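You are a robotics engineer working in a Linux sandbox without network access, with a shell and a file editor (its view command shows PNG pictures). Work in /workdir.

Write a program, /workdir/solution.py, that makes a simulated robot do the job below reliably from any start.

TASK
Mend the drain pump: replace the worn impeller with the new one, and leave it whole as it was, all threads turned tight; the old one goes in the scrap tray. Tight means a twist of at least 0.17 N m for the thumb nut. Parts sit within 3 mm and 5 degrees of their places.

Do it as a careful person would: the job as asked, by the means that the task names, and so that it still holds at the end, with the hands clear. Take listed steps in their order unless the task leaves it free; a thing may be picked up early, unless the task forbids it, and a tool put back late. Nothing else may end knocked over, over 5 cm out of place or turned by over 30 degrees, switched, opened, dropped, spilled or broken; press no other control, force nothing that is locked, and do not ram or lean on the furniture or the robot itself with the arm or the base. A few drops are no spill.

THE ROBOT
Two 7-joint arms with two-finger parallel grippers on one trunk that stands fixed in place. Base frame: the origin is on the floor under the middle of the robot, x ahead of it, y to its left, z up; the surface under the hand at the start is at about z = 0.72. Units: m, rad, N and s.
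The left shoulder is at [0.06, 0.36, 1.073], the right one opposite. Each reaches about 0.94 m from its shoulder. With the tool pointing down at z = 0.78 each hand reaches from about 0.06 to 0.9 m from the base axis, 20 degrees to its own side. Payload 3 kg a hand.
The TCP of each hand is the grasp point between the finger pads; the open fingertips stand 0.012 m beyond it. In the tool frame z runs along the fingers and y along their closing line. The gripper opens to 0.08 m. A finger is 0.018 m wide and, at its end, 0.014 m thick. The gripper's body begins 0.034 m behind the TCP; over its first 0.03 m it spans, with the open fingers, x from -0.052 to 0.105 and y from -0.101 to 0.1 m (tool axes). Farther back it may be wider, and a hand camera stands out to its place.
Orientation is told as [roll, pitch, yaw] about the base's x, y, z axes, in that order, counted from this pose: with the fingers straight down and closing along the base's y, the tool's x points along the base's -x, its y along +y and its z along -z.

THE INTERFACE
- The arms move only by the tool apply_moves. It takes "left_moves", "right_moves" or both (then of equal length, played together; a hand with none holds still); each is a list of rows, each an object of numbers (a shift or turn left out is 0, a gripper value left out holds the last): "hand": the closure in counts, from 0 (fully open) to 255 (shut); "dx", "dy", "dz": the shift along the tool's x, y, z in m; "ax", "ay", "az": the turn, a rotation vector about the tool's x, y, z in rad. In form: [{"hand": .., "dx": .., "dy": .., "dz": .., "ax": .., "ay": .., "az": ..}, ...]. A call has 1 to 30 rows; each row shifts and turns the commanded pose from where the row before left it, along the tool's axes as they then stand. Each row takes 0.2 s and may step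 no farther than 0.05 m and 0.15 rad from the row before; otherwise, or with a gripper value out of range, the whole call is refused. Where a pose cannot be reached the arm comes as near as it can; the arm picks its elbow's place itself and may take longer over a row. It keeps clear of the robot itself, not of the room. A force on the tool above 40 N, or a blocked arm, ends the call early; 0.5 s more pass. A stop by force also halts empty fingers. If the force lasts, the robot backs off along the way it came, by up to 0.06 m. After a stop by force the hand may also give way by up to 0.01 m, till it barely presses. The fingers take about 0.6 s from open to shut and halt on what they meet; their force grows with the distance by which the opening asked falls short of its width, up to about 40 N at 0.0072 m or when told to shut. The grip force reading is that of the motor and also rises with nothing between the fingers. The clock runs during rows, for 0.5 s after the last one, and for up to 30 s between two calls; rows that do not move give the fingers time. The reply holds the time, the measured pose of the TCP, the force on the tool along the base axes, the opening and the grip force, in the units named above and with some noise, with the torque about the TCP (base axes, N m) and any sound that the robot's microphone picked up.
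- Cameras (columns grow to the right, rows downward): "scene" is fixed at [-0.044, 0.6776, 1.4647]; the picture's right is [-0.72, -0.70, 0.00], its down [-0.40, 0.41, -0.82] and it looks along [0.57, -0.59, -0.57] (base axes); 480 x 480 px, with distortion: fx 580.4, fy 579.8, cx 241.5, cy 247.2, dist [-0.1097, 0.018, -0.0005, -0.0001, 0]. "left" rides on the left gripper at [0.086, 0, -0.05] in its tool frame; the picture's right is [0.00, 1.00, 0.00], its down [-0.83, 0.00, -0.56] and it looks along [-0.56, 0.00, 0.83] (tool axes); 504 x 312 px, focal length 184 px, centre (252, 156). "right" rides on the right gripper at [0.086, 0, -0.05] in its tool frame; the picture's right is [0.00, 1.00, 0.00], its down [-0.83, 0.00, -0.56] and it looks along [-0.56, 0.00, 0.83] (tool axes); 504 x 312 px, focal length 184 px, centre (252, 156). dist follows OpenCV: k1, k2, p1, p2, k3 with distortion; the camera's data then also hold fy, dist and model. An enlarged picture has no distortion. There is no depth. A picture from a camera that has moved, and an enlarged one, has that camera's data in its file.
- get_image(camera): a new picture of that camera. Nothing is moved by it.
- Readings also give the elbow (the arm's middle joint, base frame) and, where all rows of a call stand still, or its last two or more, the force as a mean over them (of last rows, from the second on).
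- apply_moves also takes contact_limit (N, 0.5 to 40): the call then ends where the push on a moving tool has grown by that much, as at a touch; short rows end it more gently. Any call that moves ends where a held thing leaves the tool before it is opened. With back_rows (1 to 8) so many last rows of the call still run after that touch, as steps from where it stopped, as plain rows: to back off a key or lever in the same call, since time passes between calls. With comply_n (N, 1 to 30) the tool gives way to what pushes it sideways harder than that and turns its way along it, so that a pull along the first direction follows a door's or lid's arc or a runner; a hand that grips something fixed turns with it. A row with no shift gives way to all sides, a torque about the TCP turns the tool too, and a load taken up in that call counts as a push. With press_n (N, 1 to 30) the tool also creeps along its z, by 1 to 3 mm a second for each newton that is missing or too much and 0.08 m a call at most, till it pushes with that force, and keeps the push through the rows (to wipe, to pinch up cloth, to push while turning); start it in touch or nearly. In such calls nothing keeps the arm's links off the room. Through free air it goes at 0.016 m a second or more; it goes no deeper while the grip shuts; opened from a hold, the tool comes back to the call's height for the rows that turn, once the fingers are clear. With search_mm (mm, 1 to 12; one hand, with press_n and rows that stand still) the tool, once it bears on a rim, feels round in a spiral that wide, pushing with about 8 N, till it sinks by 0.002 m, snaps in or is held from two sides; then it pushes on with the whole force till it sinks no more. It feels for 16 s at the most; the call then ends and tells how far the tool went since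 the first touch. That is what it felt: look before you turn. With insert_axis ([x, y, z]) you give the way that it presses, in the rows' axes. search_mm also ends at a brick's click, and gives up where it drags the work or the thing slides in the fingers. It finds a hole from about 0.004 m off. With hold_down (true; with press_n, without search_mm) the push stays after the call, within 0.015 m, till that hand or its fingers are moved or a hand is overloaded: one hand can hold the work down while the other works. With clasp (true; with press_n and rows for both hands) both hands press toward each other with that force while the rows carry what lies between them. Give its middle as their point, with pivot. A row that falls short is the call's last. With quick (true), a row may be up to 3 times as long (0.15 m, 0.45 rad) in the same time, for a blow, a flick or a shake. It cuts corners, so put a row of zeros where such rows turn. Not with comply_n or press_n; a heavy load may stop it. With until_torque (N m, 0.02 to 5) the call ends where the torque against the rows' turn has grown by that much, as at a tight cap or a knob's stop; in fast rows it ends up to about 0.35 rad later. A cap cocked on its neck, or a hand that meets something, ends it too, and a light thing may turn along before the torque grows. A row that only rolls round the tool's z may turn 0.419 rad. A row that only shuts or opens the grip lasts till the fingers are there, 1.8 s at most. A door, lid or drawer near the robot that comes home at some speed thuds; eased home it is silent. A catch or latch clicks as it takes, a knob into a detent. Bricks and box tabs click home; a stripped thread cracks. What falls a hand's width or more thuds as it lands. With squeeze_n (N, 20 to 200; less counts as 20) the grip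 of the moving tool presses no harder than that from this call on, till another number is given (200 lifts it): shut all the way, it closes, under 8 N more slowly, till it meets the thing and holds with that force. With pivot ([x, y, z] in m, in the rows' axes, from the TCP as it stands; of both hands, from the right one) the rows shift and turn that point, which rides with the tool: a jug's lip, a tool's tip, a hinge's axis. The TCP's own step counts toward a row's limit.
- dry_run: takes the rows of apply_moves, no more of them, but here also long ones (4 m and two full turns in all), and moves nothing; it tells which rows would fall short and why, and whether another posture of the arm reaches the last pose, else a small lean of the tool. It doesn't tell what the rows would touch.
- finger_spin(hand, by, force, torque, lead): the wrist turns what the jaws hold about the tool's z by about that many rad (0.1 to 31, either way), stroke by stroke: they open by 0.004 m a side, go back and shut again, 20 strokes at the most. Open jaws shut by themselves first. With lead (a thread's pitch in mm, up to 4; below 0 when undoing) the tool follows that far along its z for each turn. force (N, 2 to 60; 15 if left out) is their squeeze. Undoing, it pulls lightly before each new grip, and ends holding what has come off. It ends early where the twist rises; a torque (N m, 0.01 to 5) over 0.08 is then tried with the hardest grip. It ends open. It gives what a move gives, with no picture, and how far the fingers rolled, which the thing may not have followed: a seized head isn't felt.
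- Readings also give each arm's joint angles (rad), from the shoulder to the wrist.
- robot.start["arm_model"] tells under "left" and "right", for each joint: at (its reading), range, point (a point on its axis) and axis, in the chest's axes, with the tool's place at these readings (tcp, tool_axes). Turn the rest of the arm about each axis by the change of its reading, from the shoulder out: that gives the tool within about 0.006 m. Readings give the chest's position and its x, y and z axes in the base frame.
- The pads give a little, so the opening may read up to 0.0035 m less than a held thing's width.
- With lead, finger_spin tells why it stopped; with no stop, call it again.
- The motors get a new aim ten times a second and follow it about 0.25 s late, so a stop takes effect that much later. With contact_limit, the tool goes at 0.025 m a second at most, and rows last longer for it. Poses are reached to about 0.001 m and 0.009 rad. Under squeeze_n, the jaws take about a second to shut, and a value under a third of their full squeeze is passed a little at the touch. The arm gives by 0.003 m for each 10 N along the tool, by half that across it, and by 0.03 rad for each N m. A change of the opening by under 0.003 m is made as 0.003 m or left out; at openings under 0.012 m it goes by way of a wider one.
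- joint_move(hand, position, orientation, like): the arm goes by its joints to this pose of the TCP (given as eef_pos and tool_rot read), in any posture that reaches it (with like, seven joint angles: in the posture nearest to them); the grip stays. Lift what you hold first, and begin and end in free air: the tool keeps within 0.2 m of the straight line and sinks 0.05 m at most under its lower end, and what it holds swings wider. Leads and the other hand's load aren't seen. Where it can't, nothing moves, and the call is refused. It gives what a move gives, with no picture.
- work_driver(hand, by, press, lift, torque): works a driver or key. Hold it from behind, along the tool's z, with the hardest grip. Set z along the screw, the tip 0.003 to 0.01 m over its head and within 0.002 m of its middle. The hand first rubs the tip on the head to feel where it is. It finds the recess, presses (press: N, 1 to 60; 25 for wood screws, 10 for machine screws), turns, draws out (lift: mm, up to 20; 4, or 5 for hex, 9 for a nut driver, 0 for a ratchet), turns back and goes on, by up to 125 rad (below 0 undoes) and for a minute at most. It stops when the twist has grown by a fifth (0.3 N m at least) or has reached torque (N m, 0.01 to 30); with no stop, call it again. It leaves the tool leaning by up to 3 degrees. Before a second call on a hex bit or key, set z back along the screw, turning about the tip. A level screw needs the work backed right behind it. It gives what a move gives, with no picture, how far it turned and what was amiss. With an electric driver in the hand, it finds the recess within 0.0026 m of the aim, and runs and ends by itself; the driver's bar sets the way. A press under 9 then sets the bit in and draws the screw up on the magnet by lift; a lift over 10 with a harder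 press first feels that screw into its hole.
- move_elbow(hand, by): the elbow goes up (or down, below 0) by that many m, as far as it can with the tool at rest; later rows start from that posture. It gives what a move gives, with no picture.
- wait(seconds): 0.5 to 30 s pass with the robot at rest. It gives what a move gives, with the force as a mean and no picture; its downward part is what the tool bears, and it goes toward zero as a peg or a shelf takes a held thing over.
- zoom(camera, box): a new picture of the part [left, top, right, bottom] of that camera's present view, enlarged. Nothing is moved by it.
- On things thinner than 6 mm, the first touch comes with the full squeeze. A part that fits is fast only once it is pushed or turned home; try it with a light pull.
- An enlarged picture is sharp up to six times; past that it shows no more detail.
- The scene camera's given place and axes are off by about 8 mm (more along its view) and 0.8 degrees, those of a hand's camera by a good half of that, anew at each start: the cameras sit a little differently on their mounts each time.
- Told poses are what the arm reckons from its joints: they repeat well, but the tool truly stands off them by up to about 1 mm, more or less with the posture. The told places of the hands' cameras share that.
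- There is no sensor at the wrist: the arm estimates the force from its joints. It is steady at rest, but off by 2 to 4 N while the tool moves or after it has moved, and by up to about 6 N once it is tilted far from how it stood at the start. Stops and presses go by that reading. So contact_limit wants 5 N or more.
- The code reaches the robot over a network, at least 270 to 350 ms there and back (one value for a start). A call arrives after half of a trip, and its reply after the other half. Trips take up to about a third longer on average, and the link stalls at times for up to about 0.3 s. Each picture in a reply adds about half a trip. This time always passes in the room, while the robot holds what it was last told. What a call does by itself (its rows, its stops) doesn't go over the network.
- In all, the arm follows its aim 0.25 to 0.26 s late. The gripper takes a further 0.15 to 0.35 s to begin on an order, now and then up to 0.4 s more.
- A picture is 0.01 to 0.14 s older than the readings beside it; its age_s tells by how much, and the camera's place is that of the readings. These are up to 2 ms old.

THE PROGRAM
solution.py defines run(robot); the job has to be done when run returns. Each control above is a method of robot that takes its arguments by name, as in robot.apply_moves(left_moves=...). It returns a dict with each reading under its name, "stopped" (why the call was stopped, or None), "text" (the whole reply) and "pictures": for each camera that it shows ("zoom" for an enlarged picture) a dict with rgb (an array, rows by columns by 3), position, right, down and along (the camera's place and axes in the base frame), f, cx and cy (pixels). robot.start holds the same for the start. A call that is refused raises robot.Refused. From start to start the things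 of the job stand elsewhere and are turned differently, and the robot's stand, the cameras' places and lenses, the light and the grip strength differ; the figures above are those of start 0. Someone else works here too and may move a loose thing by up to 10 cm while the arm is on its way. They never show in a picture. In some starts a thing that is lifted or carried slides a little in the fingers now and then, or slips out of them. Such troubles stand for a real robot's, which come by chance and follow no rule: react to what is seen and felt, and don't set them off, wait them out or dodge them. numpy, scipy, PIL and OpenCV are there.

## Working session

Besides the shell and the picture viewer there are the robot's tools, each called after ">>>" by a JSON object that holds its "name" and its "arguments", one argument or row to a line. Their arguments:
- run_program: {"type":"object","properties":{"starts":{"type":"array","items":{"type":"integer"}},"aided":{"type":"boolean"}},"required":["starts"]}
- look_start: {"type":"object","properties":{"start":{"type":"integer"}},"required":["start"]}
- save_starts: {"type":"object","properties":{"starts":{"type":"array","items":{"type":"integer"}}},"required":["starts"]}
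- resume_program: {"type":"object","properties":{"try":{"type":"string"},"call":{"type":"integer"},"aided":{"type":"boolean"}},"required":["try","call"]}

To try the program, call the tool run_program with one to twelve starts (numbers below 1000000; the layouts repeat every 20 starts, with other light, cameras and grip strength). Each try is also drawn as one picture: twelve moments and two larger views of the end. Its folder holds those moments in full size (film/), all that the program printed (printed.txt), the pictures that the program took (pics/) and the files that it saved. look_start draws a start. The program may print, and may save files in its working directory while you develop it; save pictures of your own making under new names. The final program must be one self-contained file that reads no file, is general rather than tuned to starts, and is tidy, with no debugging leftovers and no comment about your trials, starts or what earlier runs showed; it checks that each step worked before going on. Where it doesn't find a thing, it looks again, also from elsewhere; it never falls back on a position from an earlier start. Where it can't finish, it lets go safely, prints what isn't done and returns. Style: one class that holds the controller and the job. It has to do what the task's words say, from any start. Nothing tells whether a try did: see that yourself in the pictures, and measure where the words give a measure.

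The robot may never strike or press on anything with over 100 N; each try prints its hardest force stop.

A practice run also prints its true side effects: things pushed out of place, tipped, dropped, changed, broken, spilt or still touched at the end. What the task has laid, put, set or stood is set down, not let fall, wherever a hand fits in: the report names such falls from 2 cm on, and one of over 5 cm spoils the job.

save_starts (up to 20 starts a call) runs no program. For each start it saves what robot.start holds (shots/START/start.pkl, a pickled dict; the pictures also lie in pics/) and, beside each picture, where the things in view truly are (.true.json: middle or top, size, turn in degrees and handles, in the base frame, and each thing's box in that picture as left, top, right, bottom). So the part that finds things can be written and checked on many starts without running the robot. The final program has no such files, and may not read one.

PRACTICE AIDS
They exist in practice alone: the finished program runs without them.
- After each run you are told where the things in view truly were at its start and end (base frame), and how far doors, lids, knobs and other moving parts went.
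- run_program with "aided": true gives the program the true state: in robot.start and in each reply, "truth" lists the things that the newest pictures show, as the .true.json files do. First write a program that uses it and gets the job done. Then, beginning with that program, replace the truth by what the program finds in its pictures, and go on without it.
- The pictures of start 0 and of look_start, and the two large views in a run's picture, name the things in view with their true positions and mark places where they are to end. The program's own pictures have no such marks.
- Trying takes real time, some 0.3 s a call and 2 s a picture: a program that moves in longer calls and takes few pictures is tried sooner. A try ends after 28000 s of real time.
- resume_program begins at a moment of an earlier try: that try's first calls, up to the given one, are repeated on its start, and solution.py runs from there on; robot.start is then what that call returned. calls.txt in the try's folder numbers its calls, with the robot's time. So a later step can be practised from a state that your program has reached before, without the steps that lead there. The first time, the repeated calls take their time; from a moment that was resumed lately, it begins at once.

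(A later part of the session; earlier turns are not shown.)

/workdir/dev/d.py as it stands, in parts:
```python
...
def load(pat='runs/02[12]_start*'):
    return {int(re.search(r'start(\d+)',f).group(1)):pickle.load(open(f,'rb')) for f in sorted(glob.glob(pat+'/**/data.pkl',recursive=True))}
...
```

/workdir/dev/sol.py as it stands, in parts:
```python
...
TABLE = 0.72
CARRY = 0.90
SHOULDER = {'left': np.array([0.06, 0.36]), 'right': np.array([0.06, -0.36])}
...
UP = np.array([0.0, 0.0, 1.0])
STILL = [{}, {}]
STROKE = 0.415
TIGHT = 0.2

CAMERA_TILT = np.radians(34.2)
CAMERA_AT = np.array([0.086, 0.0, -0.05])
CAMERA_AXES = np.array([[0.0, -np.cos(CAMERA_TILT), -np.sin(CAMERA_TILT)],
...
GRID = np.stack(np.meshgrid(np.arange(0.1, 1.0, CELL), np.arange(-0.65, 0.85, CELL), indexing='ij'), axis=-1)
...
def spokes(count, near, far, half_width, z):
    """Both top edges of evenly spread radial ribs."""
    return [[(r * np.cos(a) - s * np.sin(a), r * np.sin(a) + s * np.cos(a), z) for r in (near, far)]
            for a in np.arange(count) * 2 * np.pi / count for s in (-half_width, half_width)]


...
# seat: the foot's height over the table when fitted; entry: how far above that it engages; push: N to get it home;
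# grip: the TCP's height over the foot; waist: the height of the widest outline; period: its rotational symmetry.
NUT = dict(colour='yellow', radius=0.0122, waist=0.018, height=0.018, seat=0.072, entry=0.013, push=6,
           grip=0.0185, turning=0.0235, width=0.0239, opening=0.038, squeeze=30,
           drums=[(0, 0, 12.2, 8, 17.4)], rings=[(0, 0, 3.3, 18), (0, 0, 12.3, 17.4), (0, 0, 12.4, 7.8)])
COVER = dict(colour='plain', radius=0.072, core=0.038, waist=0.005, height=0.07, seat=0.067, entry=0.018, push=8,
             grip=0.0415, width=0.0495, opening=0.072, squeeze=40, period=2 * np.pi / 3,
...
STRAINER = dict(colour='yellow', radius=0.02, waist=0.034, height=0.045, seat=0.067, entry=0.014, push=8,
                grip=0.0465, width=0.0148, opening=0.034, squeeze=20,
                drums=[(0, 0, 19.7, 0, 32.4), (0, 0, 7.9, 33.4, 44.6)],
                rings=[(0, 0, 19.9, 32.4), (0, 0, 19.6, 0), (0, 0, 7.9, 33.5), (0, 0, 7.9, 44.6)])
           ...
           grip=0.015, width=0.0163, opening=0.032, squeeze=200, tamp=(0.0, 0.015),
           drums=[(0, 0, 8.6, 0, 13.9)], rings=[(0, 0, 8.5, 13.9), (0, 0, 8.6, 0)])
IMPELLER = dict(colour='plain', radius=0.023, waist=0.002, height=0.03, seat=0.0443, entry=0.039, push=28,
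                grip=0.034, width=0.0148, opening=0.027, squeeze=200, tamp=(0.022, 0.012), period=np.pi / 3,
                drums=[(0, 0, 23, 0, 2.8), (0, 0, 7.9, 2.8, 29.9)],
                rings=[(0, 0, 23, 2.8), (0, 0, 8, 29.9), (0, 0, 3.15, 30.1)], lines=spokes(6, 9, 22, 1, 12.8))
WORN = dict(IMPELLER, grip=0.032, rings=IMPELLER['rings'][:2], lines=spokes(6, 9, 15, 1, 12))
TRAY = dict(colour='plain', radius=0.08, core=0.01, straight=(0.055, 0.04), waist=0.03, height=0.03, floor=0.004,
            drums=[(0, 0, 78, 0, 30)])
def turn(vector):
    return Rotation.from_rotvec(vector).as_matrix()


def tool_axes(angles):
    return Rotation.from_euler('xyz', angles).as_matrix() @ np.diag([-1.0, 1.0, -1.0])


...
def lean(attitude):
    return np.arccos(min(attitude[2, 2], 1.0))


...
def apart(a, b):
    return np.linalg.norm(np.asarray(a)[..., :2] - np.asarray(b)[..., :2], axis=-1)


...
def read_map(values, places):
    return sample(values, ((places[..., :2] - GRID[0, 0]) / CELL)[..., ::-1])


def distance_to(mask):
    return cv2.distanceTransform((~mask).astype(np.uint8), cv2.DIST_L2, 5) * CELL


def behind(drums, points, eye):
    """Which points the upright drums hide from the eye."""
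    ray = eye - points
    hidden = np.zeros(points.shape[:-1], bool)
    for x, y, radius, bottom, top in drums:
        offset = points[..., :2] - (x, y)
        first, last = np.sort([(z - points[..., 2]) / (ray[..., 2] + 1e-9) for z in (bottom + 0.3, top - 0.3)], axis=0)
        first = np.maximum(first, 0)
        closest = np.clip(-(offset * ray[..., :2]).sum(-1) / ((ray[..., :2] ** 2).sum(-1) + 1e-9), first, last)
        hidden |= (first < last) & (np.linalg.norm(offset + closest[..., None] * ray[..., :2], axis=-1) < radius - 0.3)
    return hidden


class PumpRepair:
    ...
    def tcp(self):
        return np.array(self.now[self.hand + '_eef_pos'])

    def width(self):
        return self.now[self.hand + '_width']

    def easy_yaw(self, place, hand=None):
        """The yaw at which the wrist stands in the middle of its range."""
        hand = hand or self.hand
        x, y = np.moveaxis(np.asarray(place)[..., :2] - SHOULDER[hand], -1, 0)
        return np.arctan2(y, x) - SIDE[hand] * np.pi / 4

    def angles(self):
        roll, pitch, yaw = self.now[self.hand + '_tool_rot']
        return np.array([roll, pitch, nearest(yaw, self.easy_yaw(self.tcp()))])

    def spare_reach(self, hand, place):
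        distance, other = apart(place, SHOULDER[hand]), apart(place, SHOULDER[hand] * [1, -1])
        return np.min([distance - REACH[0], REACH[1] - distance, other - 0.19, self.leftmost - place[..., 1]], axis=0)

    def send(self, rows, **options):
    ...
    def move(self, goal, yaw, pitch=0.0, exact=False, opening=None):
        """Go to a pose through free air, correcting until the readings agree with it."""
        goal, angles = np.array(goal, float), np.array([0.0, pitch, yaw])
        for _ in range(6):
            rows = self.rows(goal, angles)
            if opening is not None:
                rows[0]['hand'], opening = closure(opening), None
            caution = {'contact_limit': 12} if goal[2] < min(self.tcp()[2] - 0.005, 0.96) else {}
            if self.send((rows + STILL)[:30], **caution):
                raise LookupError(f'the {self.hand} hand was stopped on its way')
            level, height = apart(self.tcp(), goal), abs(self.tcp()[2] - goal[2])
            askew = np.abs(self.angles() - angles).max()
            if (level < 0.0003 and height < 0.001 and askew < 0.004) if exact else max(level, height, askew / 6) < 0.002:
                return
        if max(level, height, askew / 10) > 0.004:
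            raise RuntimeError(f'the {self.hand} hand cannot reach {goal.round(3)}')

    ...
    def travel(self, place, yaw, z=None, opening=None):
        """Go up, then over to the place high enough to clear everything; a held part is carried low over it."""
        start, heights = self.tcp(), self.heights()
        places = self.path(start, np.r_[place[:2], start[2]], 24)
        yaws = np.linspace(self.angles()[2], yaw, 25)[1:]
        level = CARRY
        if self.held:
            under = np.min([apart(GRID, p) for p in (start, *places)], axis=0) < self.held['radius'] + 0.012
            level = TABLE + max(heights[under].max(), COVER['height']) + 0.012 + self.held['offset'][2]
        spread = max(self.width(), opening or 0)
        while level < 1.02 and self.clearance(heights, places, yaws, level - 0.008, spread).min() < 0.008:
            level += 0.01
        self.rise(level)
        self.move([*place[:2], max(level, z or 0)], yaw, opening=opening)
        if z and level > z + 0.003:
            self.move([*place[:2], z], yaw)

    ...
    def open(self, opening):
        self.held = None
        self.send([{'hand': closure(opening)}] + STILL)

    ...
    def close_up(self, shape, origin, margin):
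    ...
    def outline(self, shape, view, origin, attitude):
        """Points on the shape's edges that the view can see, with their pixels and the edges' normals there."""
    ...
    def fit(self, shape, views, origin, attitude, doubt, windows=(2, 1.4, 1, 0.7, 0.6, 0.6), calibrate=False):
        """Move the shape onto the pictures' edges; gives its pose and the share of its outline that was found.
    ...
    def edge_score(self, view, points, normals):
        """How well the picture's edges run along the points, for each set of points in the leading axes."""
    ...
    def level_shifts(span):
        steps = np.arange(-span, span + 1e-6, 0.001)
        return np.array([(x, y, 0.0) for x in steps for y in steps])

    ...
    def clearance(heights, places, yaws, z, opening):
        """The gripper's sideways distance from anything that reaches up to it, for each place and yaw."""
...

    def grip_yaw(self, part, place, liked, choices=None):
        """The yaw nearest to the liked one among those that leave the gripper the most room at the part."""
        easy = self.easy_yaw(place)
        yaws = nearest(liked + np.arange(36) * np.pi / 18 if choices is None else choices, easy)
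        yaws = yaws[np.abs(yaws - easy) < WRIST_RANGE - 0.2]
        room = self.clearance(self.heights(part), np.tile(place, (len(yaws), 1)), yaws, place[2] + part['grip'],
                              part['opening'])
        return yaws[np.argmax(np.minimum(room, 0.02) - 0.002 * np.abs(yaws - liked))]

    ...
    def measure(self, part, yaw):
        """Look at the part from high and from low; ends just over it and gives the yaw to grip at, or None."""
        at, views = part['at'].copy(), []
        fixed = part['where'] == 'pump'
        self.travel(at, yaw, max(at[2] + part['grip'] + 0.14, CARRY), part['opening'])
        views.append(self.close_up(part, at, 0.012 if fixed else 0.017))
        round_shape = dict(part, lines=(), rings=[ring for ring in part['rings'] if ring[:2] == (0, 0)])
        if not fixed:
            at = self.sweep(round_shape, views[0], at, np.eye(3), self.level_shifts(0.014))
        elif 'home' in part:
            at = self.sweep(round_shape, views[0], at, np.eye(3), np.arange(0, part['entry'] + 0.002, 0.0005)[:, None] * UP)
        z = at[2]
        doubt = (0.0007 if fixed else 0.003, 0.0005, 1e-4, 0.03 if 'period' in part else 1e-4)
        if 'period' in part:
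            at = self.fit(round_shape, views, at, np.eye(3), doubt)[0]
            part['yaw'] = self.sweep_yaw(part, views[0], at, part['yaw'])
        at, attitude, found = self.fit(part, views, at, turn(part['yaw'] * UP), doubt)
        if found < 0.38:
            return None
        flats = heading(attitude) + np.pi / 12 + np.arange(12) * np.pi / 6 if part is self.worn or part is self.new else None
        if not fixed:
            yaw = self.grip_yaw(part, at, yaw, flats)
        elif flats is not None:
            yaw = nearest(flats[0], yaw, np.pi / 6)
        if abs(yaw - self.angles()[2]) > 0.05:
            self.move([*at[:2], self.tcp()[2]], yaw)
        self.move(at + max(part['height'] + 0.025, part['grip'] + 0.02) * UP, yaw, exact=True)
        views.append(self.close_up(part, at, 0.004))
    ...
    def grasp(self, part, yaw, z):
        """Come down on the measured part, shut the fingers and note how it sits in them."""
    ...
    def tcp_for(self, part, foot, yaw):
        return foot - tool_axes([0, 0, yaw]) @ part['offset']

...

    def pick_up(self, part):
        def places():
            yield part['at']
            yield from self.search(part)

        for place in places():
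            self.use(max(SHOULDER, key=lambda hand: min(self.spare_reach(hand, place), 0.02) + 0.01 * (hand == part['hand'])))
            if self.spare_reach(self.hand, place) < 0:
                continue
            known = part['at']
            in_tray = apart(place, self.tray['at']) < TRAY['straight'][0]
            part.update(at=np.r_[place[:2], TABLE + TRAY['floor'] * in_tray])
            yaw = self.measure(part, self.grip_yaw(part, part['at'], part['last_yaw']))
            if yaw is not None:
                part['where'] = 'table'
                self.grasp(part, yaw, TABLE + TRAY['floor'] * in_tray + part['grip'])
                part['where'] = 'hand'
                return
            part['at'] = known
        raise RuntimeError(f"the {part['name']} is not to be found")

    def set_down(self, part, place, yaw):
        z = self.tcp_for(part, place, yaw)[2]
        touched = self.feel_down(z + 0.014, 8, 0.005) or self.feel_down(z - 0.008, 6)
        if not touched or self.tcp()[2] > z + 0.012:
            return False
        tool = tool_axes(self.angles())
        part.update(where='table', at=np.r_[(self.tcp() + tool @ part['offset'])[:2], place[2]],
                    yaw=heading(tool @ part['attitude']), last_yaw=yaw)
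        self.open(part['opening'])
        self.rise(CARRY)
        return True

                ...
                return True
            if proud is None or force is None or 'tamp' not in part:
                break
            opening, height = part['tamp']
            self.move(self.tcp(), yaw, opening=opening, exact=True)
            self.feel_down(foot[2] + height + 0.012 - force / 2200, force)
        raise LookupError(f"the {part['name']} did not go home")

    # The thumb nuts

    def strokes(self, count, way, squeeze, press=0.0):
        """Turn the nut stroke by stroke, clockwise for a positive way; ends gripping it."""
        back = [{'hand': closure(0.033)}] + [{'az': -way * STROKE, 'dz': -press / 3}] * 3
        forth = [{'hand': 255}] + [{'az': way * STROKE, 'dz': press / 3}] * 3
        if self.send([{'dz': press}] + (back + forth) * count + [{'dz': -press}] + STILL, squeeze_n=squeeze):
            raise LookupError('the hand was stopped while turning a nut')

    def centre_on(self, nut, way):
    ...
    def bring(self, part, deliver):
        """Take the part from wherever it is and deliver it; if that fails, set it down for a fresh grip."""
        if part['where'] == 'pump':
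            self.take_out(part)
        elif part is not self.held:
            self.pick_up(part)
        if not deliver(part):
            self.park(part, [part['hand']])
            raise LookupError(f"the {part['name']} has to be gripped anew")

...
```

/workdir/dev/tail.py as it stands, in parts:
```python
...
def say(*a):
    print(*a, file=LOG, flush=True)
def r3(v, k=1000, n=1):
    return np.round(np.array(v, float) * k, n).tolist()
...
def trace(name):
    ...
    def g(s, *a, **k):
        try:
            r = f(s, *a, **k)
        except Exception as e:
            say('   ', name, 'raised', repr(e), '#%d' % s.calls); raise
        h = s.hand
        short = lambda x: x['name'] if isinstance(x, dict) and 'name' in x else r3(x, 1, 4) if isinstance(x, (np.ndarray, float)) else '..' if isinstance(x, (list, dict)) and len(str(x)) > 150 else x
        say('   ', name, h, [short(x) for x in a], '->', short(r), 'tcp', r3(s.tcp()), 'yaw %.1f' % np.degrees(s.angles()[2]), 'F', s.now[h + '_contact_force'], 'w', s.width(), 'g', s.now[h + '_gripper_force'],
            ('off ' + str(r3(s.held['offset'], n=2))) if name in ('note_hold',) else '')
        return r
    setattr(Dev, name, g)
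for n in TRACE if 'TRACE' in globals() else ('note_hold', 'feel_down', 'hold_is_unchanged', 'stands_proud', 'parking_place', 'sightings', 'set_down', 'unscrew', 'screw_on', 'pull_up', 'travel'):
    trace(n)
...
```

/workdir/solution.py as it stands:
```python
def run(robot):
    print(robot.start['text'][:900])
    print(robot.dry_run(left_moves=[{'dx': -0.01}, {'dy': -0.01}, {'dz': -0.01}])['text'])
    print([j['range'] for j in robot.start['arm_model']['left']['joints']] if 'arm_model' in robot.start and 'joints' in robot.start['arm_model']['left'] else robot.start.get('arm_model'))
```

```bash
cd /workdir/dev; python - <<'E'
s=open('sol.py').read()
def rep(a,b,n=1):
    global s
    assert s.count(a)==n,(a,s.count(a)); s=s.replace(a,b)
rep("""# grip: the TCP's height over the foot; waist: the height of the widest outline; period: its rotational symmetry.
""","""# grip: the TCP's height over the foot; waist: the height of the widest outline; period: its rotational symmetry.
# For parts that may fall over, leans: the degrees at which they can rest; pinch: the height at which to take them then.
""")
rep("""           drums=[(0, 0, 12.2, 8, 17.4)], rings=[(0, 0, 3.3, 18), (0, 0, 12.3, 17.4), (0, 0, 12.4, 7.8)])
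""","""           drums=[(0, 0, 12.2, 8, 17.4)], rings=[(0, 0, 3.3, 18), (0, 0, 12.3, 17.4), (0, 0, 12.4, 7.8)],
           leans=(0, 49, 90, 180), pinch=0.013, stem=[(0, 0, 6, 0, 8)],
           underside=[(0, 0, 6, 0), (0, 0, 3.3, 0), (0, 0, 6, 7.8)])
""")
rep("""grip=0.0465, width=0.0148, opening=0.034, squeeze=20,
""","""grip=0.0465, width=0.0148, opening=0.034, squeeze=20, leans=(0, 90), pinch=0.02,
""")
rep("""rings=[(0, 0, 8.5, 13.9), (0, 0, 8.6, 0)])
""","""rings=[(0, 0, 8.5, 13.9), (0, 0, 8.6, 0)],
           leans=(0, 90, 180), pinch=0.007, underside=[(0, 0, 3.2, 0)])
""")
rep("""(0, 0, 3.15, 30.1)], lines=spokes(6, 9, 22, 1, 12.8))
""","""(0, 0, 3.15, 30.1)], lines=spokes(6, 9, 22, 1, 12.8),
                leans=(0, 119), pinch=0.002)
""")
rep("""def behind(drums""","""def depth(drums, tilt):
    \"\"\"How far the drums reach below their foot when they lean by this angle.\"\"\"
    return max(radius * np.sin(tilt) - z * np.cos(tilt) for _, _, radius, *ends in drums for z in ends) / 1000


def behind(drums""")
rep("""            caution = {'contact_limit': 12} if""","""            caution = {'contact_limit': 25 if pitch else 12} if""")
rep("""        fixed = part['where'] == 'pump'
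""","""        fixed = part['where'] == 'pump'
        enough = 0.38 if fixed else 0.5
""")
rep("""        if found < 0.38:
            return None
""","""        if found < enough:
            return None
""",2)
rep("""            yaw = self.measure(part, self.grip_yaw(part, part['at'], part['last_yaw']))
            if yaw is not None:
                part['where'] = 'table'
                self.grasp(part, yaw, TABLE + TRAY['floor'] * in_tray + part['grip'])
""","""            yaw = None
            if part['where'] != 'lost' or 'leans' not in part:
                yaw = self.measure(part, self.grip_yaw(part, part['at'], part['last_yaw']))
            if yaw is None and 'leans' in part and self.stand_up(part):
                yaw = self.measure(part, self.grip_yaw(part, part['at'], part['last_yaw']))
            if yaw is not None:
                part['where'] = 'table'
                self.grasp(part, yaw, self.floor_at(part['at'])[2] + part['grip'])
""")
rep("""            in_tray = apart(place, self.tray['at']) < TRAY['straight'][0]
            part.update(at=np.r_[place[:2], TABLE + TRAY['floor'] * in_tray])
""","""            part['at'] = self.floor_at(place)
""")
rep("""    def pick_up(self, part):
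""","""    def floor_at(self, place):
        return np.r_[place[:2], TABLE + TRAY['floor'] * (apart(place, self.tray['at']) < TRAY['straight'][0])]

    def pick_up(self, part):
""")
rep("""    # The thumb nuts
""","""    # Parts that have fallen over

    def how_it_lies(self, part, shape):
        \"\"\"Try every way in which the part can rest; gives the foot and attitude that suit the pictures, or None.\"\"\"
        place, shifts, views, poses = part['at'], self.level_shifts(0.014)[::2], [], []
        for swing in (-1, 1):
            self.travel(place, self.easy_yaw(place) + swing, 0.88, 0.08)
            views.append(self.close_up(part, place, 0.019))
        for tilt in np.radians(part['leans']):
            guesses = []
            for way in np.arange(24 if 0 < tilt < 3 else 1) * np.pi / 12:
                attitude = turn(way * UP) @ turn([0, tilt, 0])
                foot = np.r_[place[:2] - attitude[:2, 2] * part['height'] / 2, place[2] + depth(shape['drums'], tilt)]
                outlines = [(view, *self.outline(shape, view, foot, attitude)) for view in views]
                score = sum((self.edge_score(view, points[::3] + shifts[:, None], normals[::3])
                             for view, points, _, normals in outlines if len(points) >= 12), np.zeros(len(shifts)))
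                guesses.append((score.max(), foot + shifts[score.argmax()], attitude))
            _, foot, attitude = max(guesses, key=lambda guess: guess[0])
            foot, attitude, found = self.fit(shape, views, foot, attitude, (0.003, 0.0007, 0.02, 0.3))
            poses.append(((found - 0.5) * len(self.outline(shape, views[1], foot, attitude)[0]), foot, attitude))
        evidence, *pose = max(poses, key=lambda pose: pose[0])
        return pose if evidence > 0 else None

    def turning_place(self, part):
        \"\"\"A spot where the hand can lean toward and away from its shoulder, and the yaw at which it does so.\"\"\"
        heights, places = self.heights(part), GRID[::3, ::3].reshape(-1, 2)
        distance = apart(places, SHOULDER[self.hand])
        outward = (places - SHOULDER[self.hand]) / distance[:, None]
        room = np.min([read_map(distance_to(heights > top), places + out * outward)
                       for out, top in ((-0.02, 0.001), (0.05, 0.001), (0.17, 0.05))], axis=0)
        usable = ((read_map(distance_to(~self.free), places) > 0.05) & (np.abs(distance - 0.47) < 0.11) & (room > 0.105)
                  & (self.spare_reach(self.hand, places) > 0.02) & (self.spare_reach(self.hand, places + 0.15 * outward) > 0))
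        if not usable.any():
            raise RuntimeError(f"there is no room to stand the {part['name']} up")
        best = np.argmax(np.where(usable, np.minimum(room, 0.15) - 0.05 * apart(places, self.tcp()), -1))
        return np.r_[places[best], TABLE], np.arctan2(outward[best, 1], outward[best, 0])

    def tip_up(self, part, shape, foot, attitude):
        \"\"\"Take the part across its axis, with its top toward the camera, and set it down more nearly upright.\"\"\"
        tilt, pinch = lean(attitude), foot + part['pinch'] * attitude[:, 2]
        place, facing = self.turning_place(part)
        yaws = np.arctan2(-attitude[1, 2], -attitude[0, 2]) + np.array([0, np.pi]) if tilt < 2.9 else None
        goal = np.r_[pinch[:2], max(pinch[2], part['at'][2] + LOWEST)]
        bulk = dict(part, grip=0.0, opening=2 * part['radius'] + 0.014, width=2 * part['radius'])
        yaw = self.grip_yaw(part, goal, facing if yaws is None else yaws[0], yaws, bulk)
        roomy = apart(goal, place) < 0.04 and abs(yaw - facing) < 0.6
        pitch = LEAN[0] if roomy and tilt > 1.2 else 0.0
        self.travel(goal, yaw, 0.88, bulk['opening'])
        for height in (0.1, 0.035):
            self.move(goal + height * UP, yaw, pitch, exact=True)
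        self.move(goal, yaw, pitch)
        self.send([{'hand': 255}] + STILL, squeeze_n=min(part['squeeze'], 30))
        if abs(self.width() - bulk['width']) > 0.004:
            raise LookupError(f"the fallen {part['name']} is not between the fingers")
        tool = tool_axes(self.angles())
        part.update(where='hand', offset=tool.T @ (foot - self.tcp()), attitude=tool.T @ attitude)
        self.held = part
        self.move([*goal[:2], CARRY], yaw, pitch)
        self.travel(place, facing)
        pitch = min(np.linspace(0, LEAN[1], 22), key=lambda pitch: lean(tool_axes([0, pitch, facing]) @ part['attitude']))
        tool = tool_axes([0, pitch, facing])
        height = max(depth(shape['drums'], lean(tool @ part['attitude'])) - (tool @ part['offset'])[2] + 0.001, LOWEST)
        for over in (0.12, 0.02):
            self.move(place + (height + over) * UP, facing, pitch, exact=True)
        self.move(place + height * UP, facing, pitch)
        centre = self.tcp() + tool @ (part['offset'] + part['attitude'][:, 2] * part['height'] / 2)
        part.update(where='lost', at=np.r_[centre[:2], TABLE])
        self.open(bulk['opening'])
        self.move(place + 0.12 * UP, facing, pitch, opening=0.08)

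    def stand_up(self, part):
        \"\"\"See that the part stands on its foot; tells whether it was found at all.\"\"\"
        shape = dict(part, lines=(), drums=part['drums'] + part.get('stem', []), rings=part['rings'] + part.get('underside', []))
        for attempt in range(6):
            pose = self.how_it_lies(part, shape)
            if pose is None and not attempt:
                return False
            if pose is None:
                break
            part.update(where='lost', at=self.floor_at(pose[0] + pose[1][:, 2] * part['height'] / 2))
            if lean(pose[1]) < 0.2:
                return True
            self.tip_up(part, shape, *pose)
        raise LookupError(f"the {part['name']} is not back on its foot")

    # The thumb nuts
""")
rep("""TIGHT = 0.2
""","""TIGHT = 0.2
LEAN = (-0.42, 0.84)
LOWEST = 0.0175
""")
rep("""    def grip_yaw(self, part, place, liked, choices=None):""","""    def grip_yaw(self, part, place, liked, choices=None, opening=None):""")
rep("""        room = self.clearance(self.heights(part), np.tile(place, (len(yaws), 1)), yaws, place[2] + part['grip'],
                              part['opening'])
""","""        room = self.clearance(self.heights(part), np.tile(place, (len(yaws), 1)), yaws, place[2] + part['grip'],
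                              opening or part['opening'])
""")
rep("""        bulk = dict(part, grip=0.0, opening=2 * part['radius'] + 0.014, width=2 * part['radius'])
        yaw = self.grip_yaw(part, goal, facing if yaws is None else yaws[0], yaws, bulk)
""","""        opening = 2 * part['radius'] + 0.014
        yaw = self.grip_yaw(part, goal - part['grip'] * UP, facing if yaws is None else yaws[0], yaws, opening)
""")
s=s.replace("bulk['opening']","opening").replace("bulk['width']","2 * part['radius']")
open('sol.py','w').write(s)
E
grep -n "joint" /workdir/runs/030_start15/calls.txt | head -3; sed -n 499,503p /workdir/runs/030_start15/calls.txt | cut -c1-200; grep "  D \|STATE" /workdir/runs/030_start1[59]/log.txt | cut -c1-250; ls /workdir/runs/030_*; python -c "
import pickle; d=pickle.load(open('/workdir/start0/start.pkl','rb')) if 0 else pickle.load(open('/workdir/shots/0/start.pkl','rb')); print(d.keys()); print(d['arm_model']['left'])"
```

```text
499 1371.6 s apply_moves
500 1373.7 s apply_moves
501 1374.0 s zoom
502 1375.8 s apply_moves
503 1378.9 s apply_moves
/workdir/runs/030_start15/log.txt:  D thumb nut 1 pitch 38 ('from drop 58', {'centre': [0.399, 0.013, 0.733], 'size': [0.025, 0.025, 0.018], 'yaw': 70.0, 'tilt': 90, 'foot_top_z': [0.715, 0.75]})
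/workdir/runs/030_start15/log.txt:  D thumb nut 2 pitch 33 ('from drop 3', {'centre': [0.41, -0.113, 0.731], 'size': [0.025, 0.025, 0.018], 'yaw': 61.0, 'tilt': 49, 'foot_top_z': [0.713, 0.749]})
/workdir/runs/030_start15/log.txt:  D thumb nut 3 pitch 42 ('from drop 40', {'centre': [0.449, 0.078, 0.729], 'size': [0.025, 0.025, 0.018], 'yaw': -114.0, 'tilt': 180, 'foot_top_z': [0.72, 0.738]})
/workdir/runs/030_start15/log.txt:  D cover pitch 44 ('from drop 9', {'centre': [0.511, 0.207, 0.755], 'size': [0.122, 0.109, 0.07], 'yaw': -79.0, 'tilt': 0, 'foot_top_z': [0.72, 0.79]})
/workdir/runs/030_start15/log.txt:  D strainer pitch 46 ('from drop 2', {'centre': [0.459, -0.182, 0.74], 'size': [0.04, 0.04, 0.045], 'yaw': -90.0, 'tilt': 90, 'foot_top_z': [0.719, 0.761]})
/workdir/runs/030_start15/log.txt:  D wear plate pitch 36 ('from drop 50', {'centre': [0.626, 0.226, 0.731], 'size': [0.07, 0.07, 0.022], 'yaw': -90.0, 'tilt': 0, 'foot_top_z': [0.72, 0.742]})
/workdir/runs/030_start15/log.txt:  D shaft cap pitch 33 ('from drop 4', {'centre': [0.397, 0.13, 0.727], 'size': [0.017, 0.017, 0.015], 'yaw': -90.0, 'tilt': 0, 'foot_top_z': [0.72, 0.735]})
/workdir/runs/030_start15/log.txt:  D worn impeller pitch 46 ('from drop 55', {'centre': [0.538, 0.334, 0.735], 'size': [0.046, 0.046, 0.03], 'yaw': -92.0, 'tilt': 0, 'foot_top_z': [0.72, 0.75]})
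/workdir/runs/030_start15/log.txt:STATE 501
/workdir/runs/030_start19/log.txt:  D thumb nut 1 pitch 40 ('from drop 43', {'centre': [0.62, 0.36, 0.729], 'size': [0.025, 0.025, 0.018], 'yaw': -64.0, 'tilt': 180, 'foot_top_z': [0.72, 0.738]})
/workdir/runs/030_start19/log.txt:  D thumb nut 2 pitch 32 ('from drop 3', {'centre': [0.35, 0.067, 0.731], 'size': [0.025, 0.025, 0.018], 'yaw': 132.0, 'tilt': 49, 'foot_top_z': [0.713, 0.749]})
/workdir/runs/030_start19/log.txt:  D thumb nut 3 pitch 43 ('from drop 38', {'centre': [0.652, -0.015, 0.729], 'size': [0.025, 0.025, 0.018], 'yaw': 163.0, 'tilt': 180, 'foot_top_z': [0.72, 0.738]})
/workdir/runs/030_start112:
calls.txt
data.pkl
film
film.png
log.txt
pics
printed.txt
solution.py

/workdir/runs/030_start15:
calls.txt
data.pkl
film
film.png
log.txt
pics
printed.txt
solution.py
state.pkl

/workdir/runs/030_start16:
calls.txt
data.pkl
film
film.png
log.txt
pics
printed.txt
solution.py
state.pkl

/workdir/runs/030_start19:
calls.txt
data.pkl
film
film.png
log.txt
pics
printed.txt
solution.py
dict_keys(['stopped', 'text', 'time', 'left_eef_pos', 'left_tool_rot', 'left_contact_force', 'left_wrist_torque', 'left_width', 'left_gripper_force', 'left_joint angles', 'left_elbow', 'right_eef_pos', 'right_tool_rot', 'right_contact_force', 'right_wrist_torque', 'right_width', 'right_gripper_force', 'right_joint angles', 'right_elbow', 'chest position', 'chest axes', 'pictures', 'arm_model'])
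{'at': [-0.05096, -0.28135, 0.00942, 2.28097, 0.00279, 1.14267, -0.04311], 'range': [[-2.86234, 2.86234], [-1.72788, 1.72788], [-2.86234, 2.86234], [0.10472, 3.03687], [-2.86234, 2.86234], [-0.57596, 3.12414], [-3.64774, 2.07694]], 'point': [[0.06, 0.36, 0.0], [0.06, 0.36, 0.0], [-0.0276, 0.3555, 0.3036], [0.0516, 0.3588, 0.3265], [0.4348, 0.3751, 0.2418], [0.4348, 0.3751, 0.2418], [0.5226, 0.3788, 0.1347]], 'axis': [[0.0, 0.0, -1.0], [-0.0509, 0.9987, 0.0], [0.2773, 0.0141, -0.9607], [-0.0418, 0.9991, 0.0026], [-0.9086, -0.0391, 0.4159], [-0.043, 0.9991, 0.0001], [0.0009, -0.0001, 1.0]], 'slides': [False, False, False, False, False, False, False], 'tcp': [0.5225, 0.3788, 0.0347], 'tool_axes': [[-1.0, 0.0002, 0.0009], [0.0002, 1.0, 0.0001], [-0.0009, 0.0001, -1.0]]}
```

```bash
cd /workdir/dev; python - <<'E'
s=open('sol.py').read()
def rep(a,b,n=1):
    global s
    assert s.count(a)==n,(a,s.count(a)); s=s.replace(a,b)
rep("""           drums=[(0, 0, 12.2, 8, 17.4)], rings=[(0, 0, 3.3, 18), (0, 0, 12.3, 17.4), (0, 0, 12.4, 7.8)],
           leans=(0, 49, 90, 180), pinch=0.013, stem=[(0, 0, 6, 0, 8)],
           underside=[(0, 0, 6, 0), (0, 0, 3.3, 0), (0, 0, 6, 7.8)])
""","""           drums=[(0, 0, 12.2, 8, 17.4), (0, 0, 6, 0, 8)],
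           rings=[(0, 0, 3.3, 18), (0, 0, 12.3, 17.4), (0, 0, 12.4, 7.8)],
           leans=(0, 49, 90, 180), pinch=0.013, underside=[(0, 0, 6, 0), (0, 0, 3.3, 0), (0, 0, 6, 7.8)])
""")
rep("""def depth(drums, tilt):
    \"\"\"How far the drums reach below their foot when they lean by this angle.\"\"\"
    return max(radius * np.sin(tilt) - z * np.cos(tilt) for _, _, radius, *ends in drums for z in ends) / 1000
""","""def depth(part, tilt):
    \"\"\"How far the part reaches below the middle of its foot when it leans by this angle.\"\"\"
    return max(0, *(radius * np.sin(tilt) - z * np.cos(tilt) for _, _, radius, *ends in part['drums'] for z in ends)) / 1000


def hang(part, tool):
    \"\"\"How far the held part reaches below the TCP when the tool has these axes.\"\"\"
    return depth(part, lean(tool @ part['attitude'])) - (tool @ part['offset'])[2]
""")
rep("""+ 0.012 + self.held['offset'][2]""","""+ 0.012 + hang(self.held, tool_axes([0, 0, yaw]))""")
rep("""        z = self.tcp_for(part, place, yaw)[2]
""","""        z = place[2] + hang(part, tool_axes([0, 0, yaw]))
""")
rep("depth(shape['drums'], tilt)]","depth(part, tilt)]")
rep("""        height = max(depth(shape['drums'], lean(tool @ part['attitude'])) - (tool @ part['offset'])[2] + 0.001, LOWEST)
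""","""        height = max(hang(part, tool) + 0.001, LOWEST)
""")
rep("def how_it_lies(self, part, shape):","def how_it_lies(self, part):")
rep("""        place, shifts, views, poses = part['at'],""","""        shape = dict(part, lines=(), rings=part['rings'] + part.get('underside', []))
        place, shifts, views, poses = part['at'],""")
rep("""        shape = dict(part, lines=(), drums=part['drums'] + part.get('stem', []), rings=part['rings'] + part.get('underside', []))
""","")
rep("self.how_it_lies(part, shape)","self.how_it_lies(part)")
rep("def tip_up(self, part, shape, foot, attitude):","def tip_up(self, part, foot, attitude):")
rep("self.tip_up(part, shape, *pose)","self.tip_up(part, *pose)")
rep("part.update(where='hand', offset=tool.T @ (foot","part.update(offset=tool.T @ (foot")
rep("self.travel(place, facing)","self.travel(place, facing, CARRY)")
rep("""        part.update(where='lost', at=np.r_[centre[:2], TABLE])
""","""        part['at'] = self.floor_at(centre)
""")
rep("""        if not deliver(part):
            self.park""","""        if part['where'] != 'hand' or not deliver(part):
            self.park""")
open('sol.py','w').write(s)
t=open('tail.py').read()
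t=t.replace("""'g', s.now[h + '_gripper_force'],
""","""'g', s.now[h + '_gripper_force'], ('q ' + str(r3(s.now[h + '_joint angles'], 1, 2))) if name in ('travel', 'move') else '',
""").replace("'pull_up', 'travel')","'pull_up', 'travel', 'turning_place', 'tip_up', 'stand_up')")
open('tail.py','w').write(t)
E
cat > x3.py <<'E'

trace('move')
class Exp(Dev):
    def load(s):
        d = pickle.load(open(STATE, 'rb'))
        for k in ('hand', 'mount', 'lens', 'greenness', 'pump', 'free', 'ground', 'leftmost'): setattr(s, k, d[k])
        for t, o in zip(s.things, d['things']):
            t.update({k: o[k] for k in ('where', 'at', 'yaw', 'last_yaw', 'hand', 'home', 'strokes') if k in o})
    def again(s, part):
        if part['where'] == 'table': part['where'] = 'lost'
        s.bring(part, s.park)
        say('  R', part['name'], 'parked; truth', [(t['centre'], t['tilt']) for t in s.truth if 'centre' in t and apart(t['centre'], part['at']) < 0.02])
    def steps(s):
        s.load()
        return [('r', s.again, p) for p in WHICH(s)]
Dev = Exp
E
cd ..; (cat dev/sol.py dev/tail.py; echo "STATE='/workdir/runs/030_start15/state.pkl'; WHICH=lambda s: s.nuts+[s.stack[1],s.stack[3]]"; cat dev/x3.py) > solution.py; python -c "import solution"; rm -f log.txt
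```

```text
(no output)
```

>>> {"name": "resume_program", "arguments": {
  "try": "030_start15",
  "call": 501,
  "aided": true
}}

```text
start 15: the program ran to its end; ended at 1643 s after 124 calls; force stops 0; side effects: none; picture: runs/032_start15/film.png
truly, at the start (base frame, m): new impeller middle [0.67, 0.057, 0.735], turned -104.0 degrees; yellow strainer middle [0.54, -0.02, 0.809], turned -90.0 degrees; grey pump cover middle [0.555, -0.02, 0.822], turned -90.0 degrees; thumb nut middle [0.6, -0.02, 0.801], turned -90.0 degrees; thumb nut middle [0.51, 0.032, 0.801], turned -90.0 degrees; thumb nut middle [0.51, -0.072, 0.801], turned -90.0 degrees; scrap tray top [0.69, -0.1, 0.724], turned 12.0 degrees; scrap tray middle [0.69, -0.1, 0.735], turned 12.0 degrees
truly, at the end (base frame, m): 
Trying again: the thumb nut 1 slipped out of the fingers.
Trying again: the thumb nut 1 is not back on its foot.
Stopped: the left hand cannot reach [0.412 0.441 0.772]. Not done: r; r; r; r; r.
```

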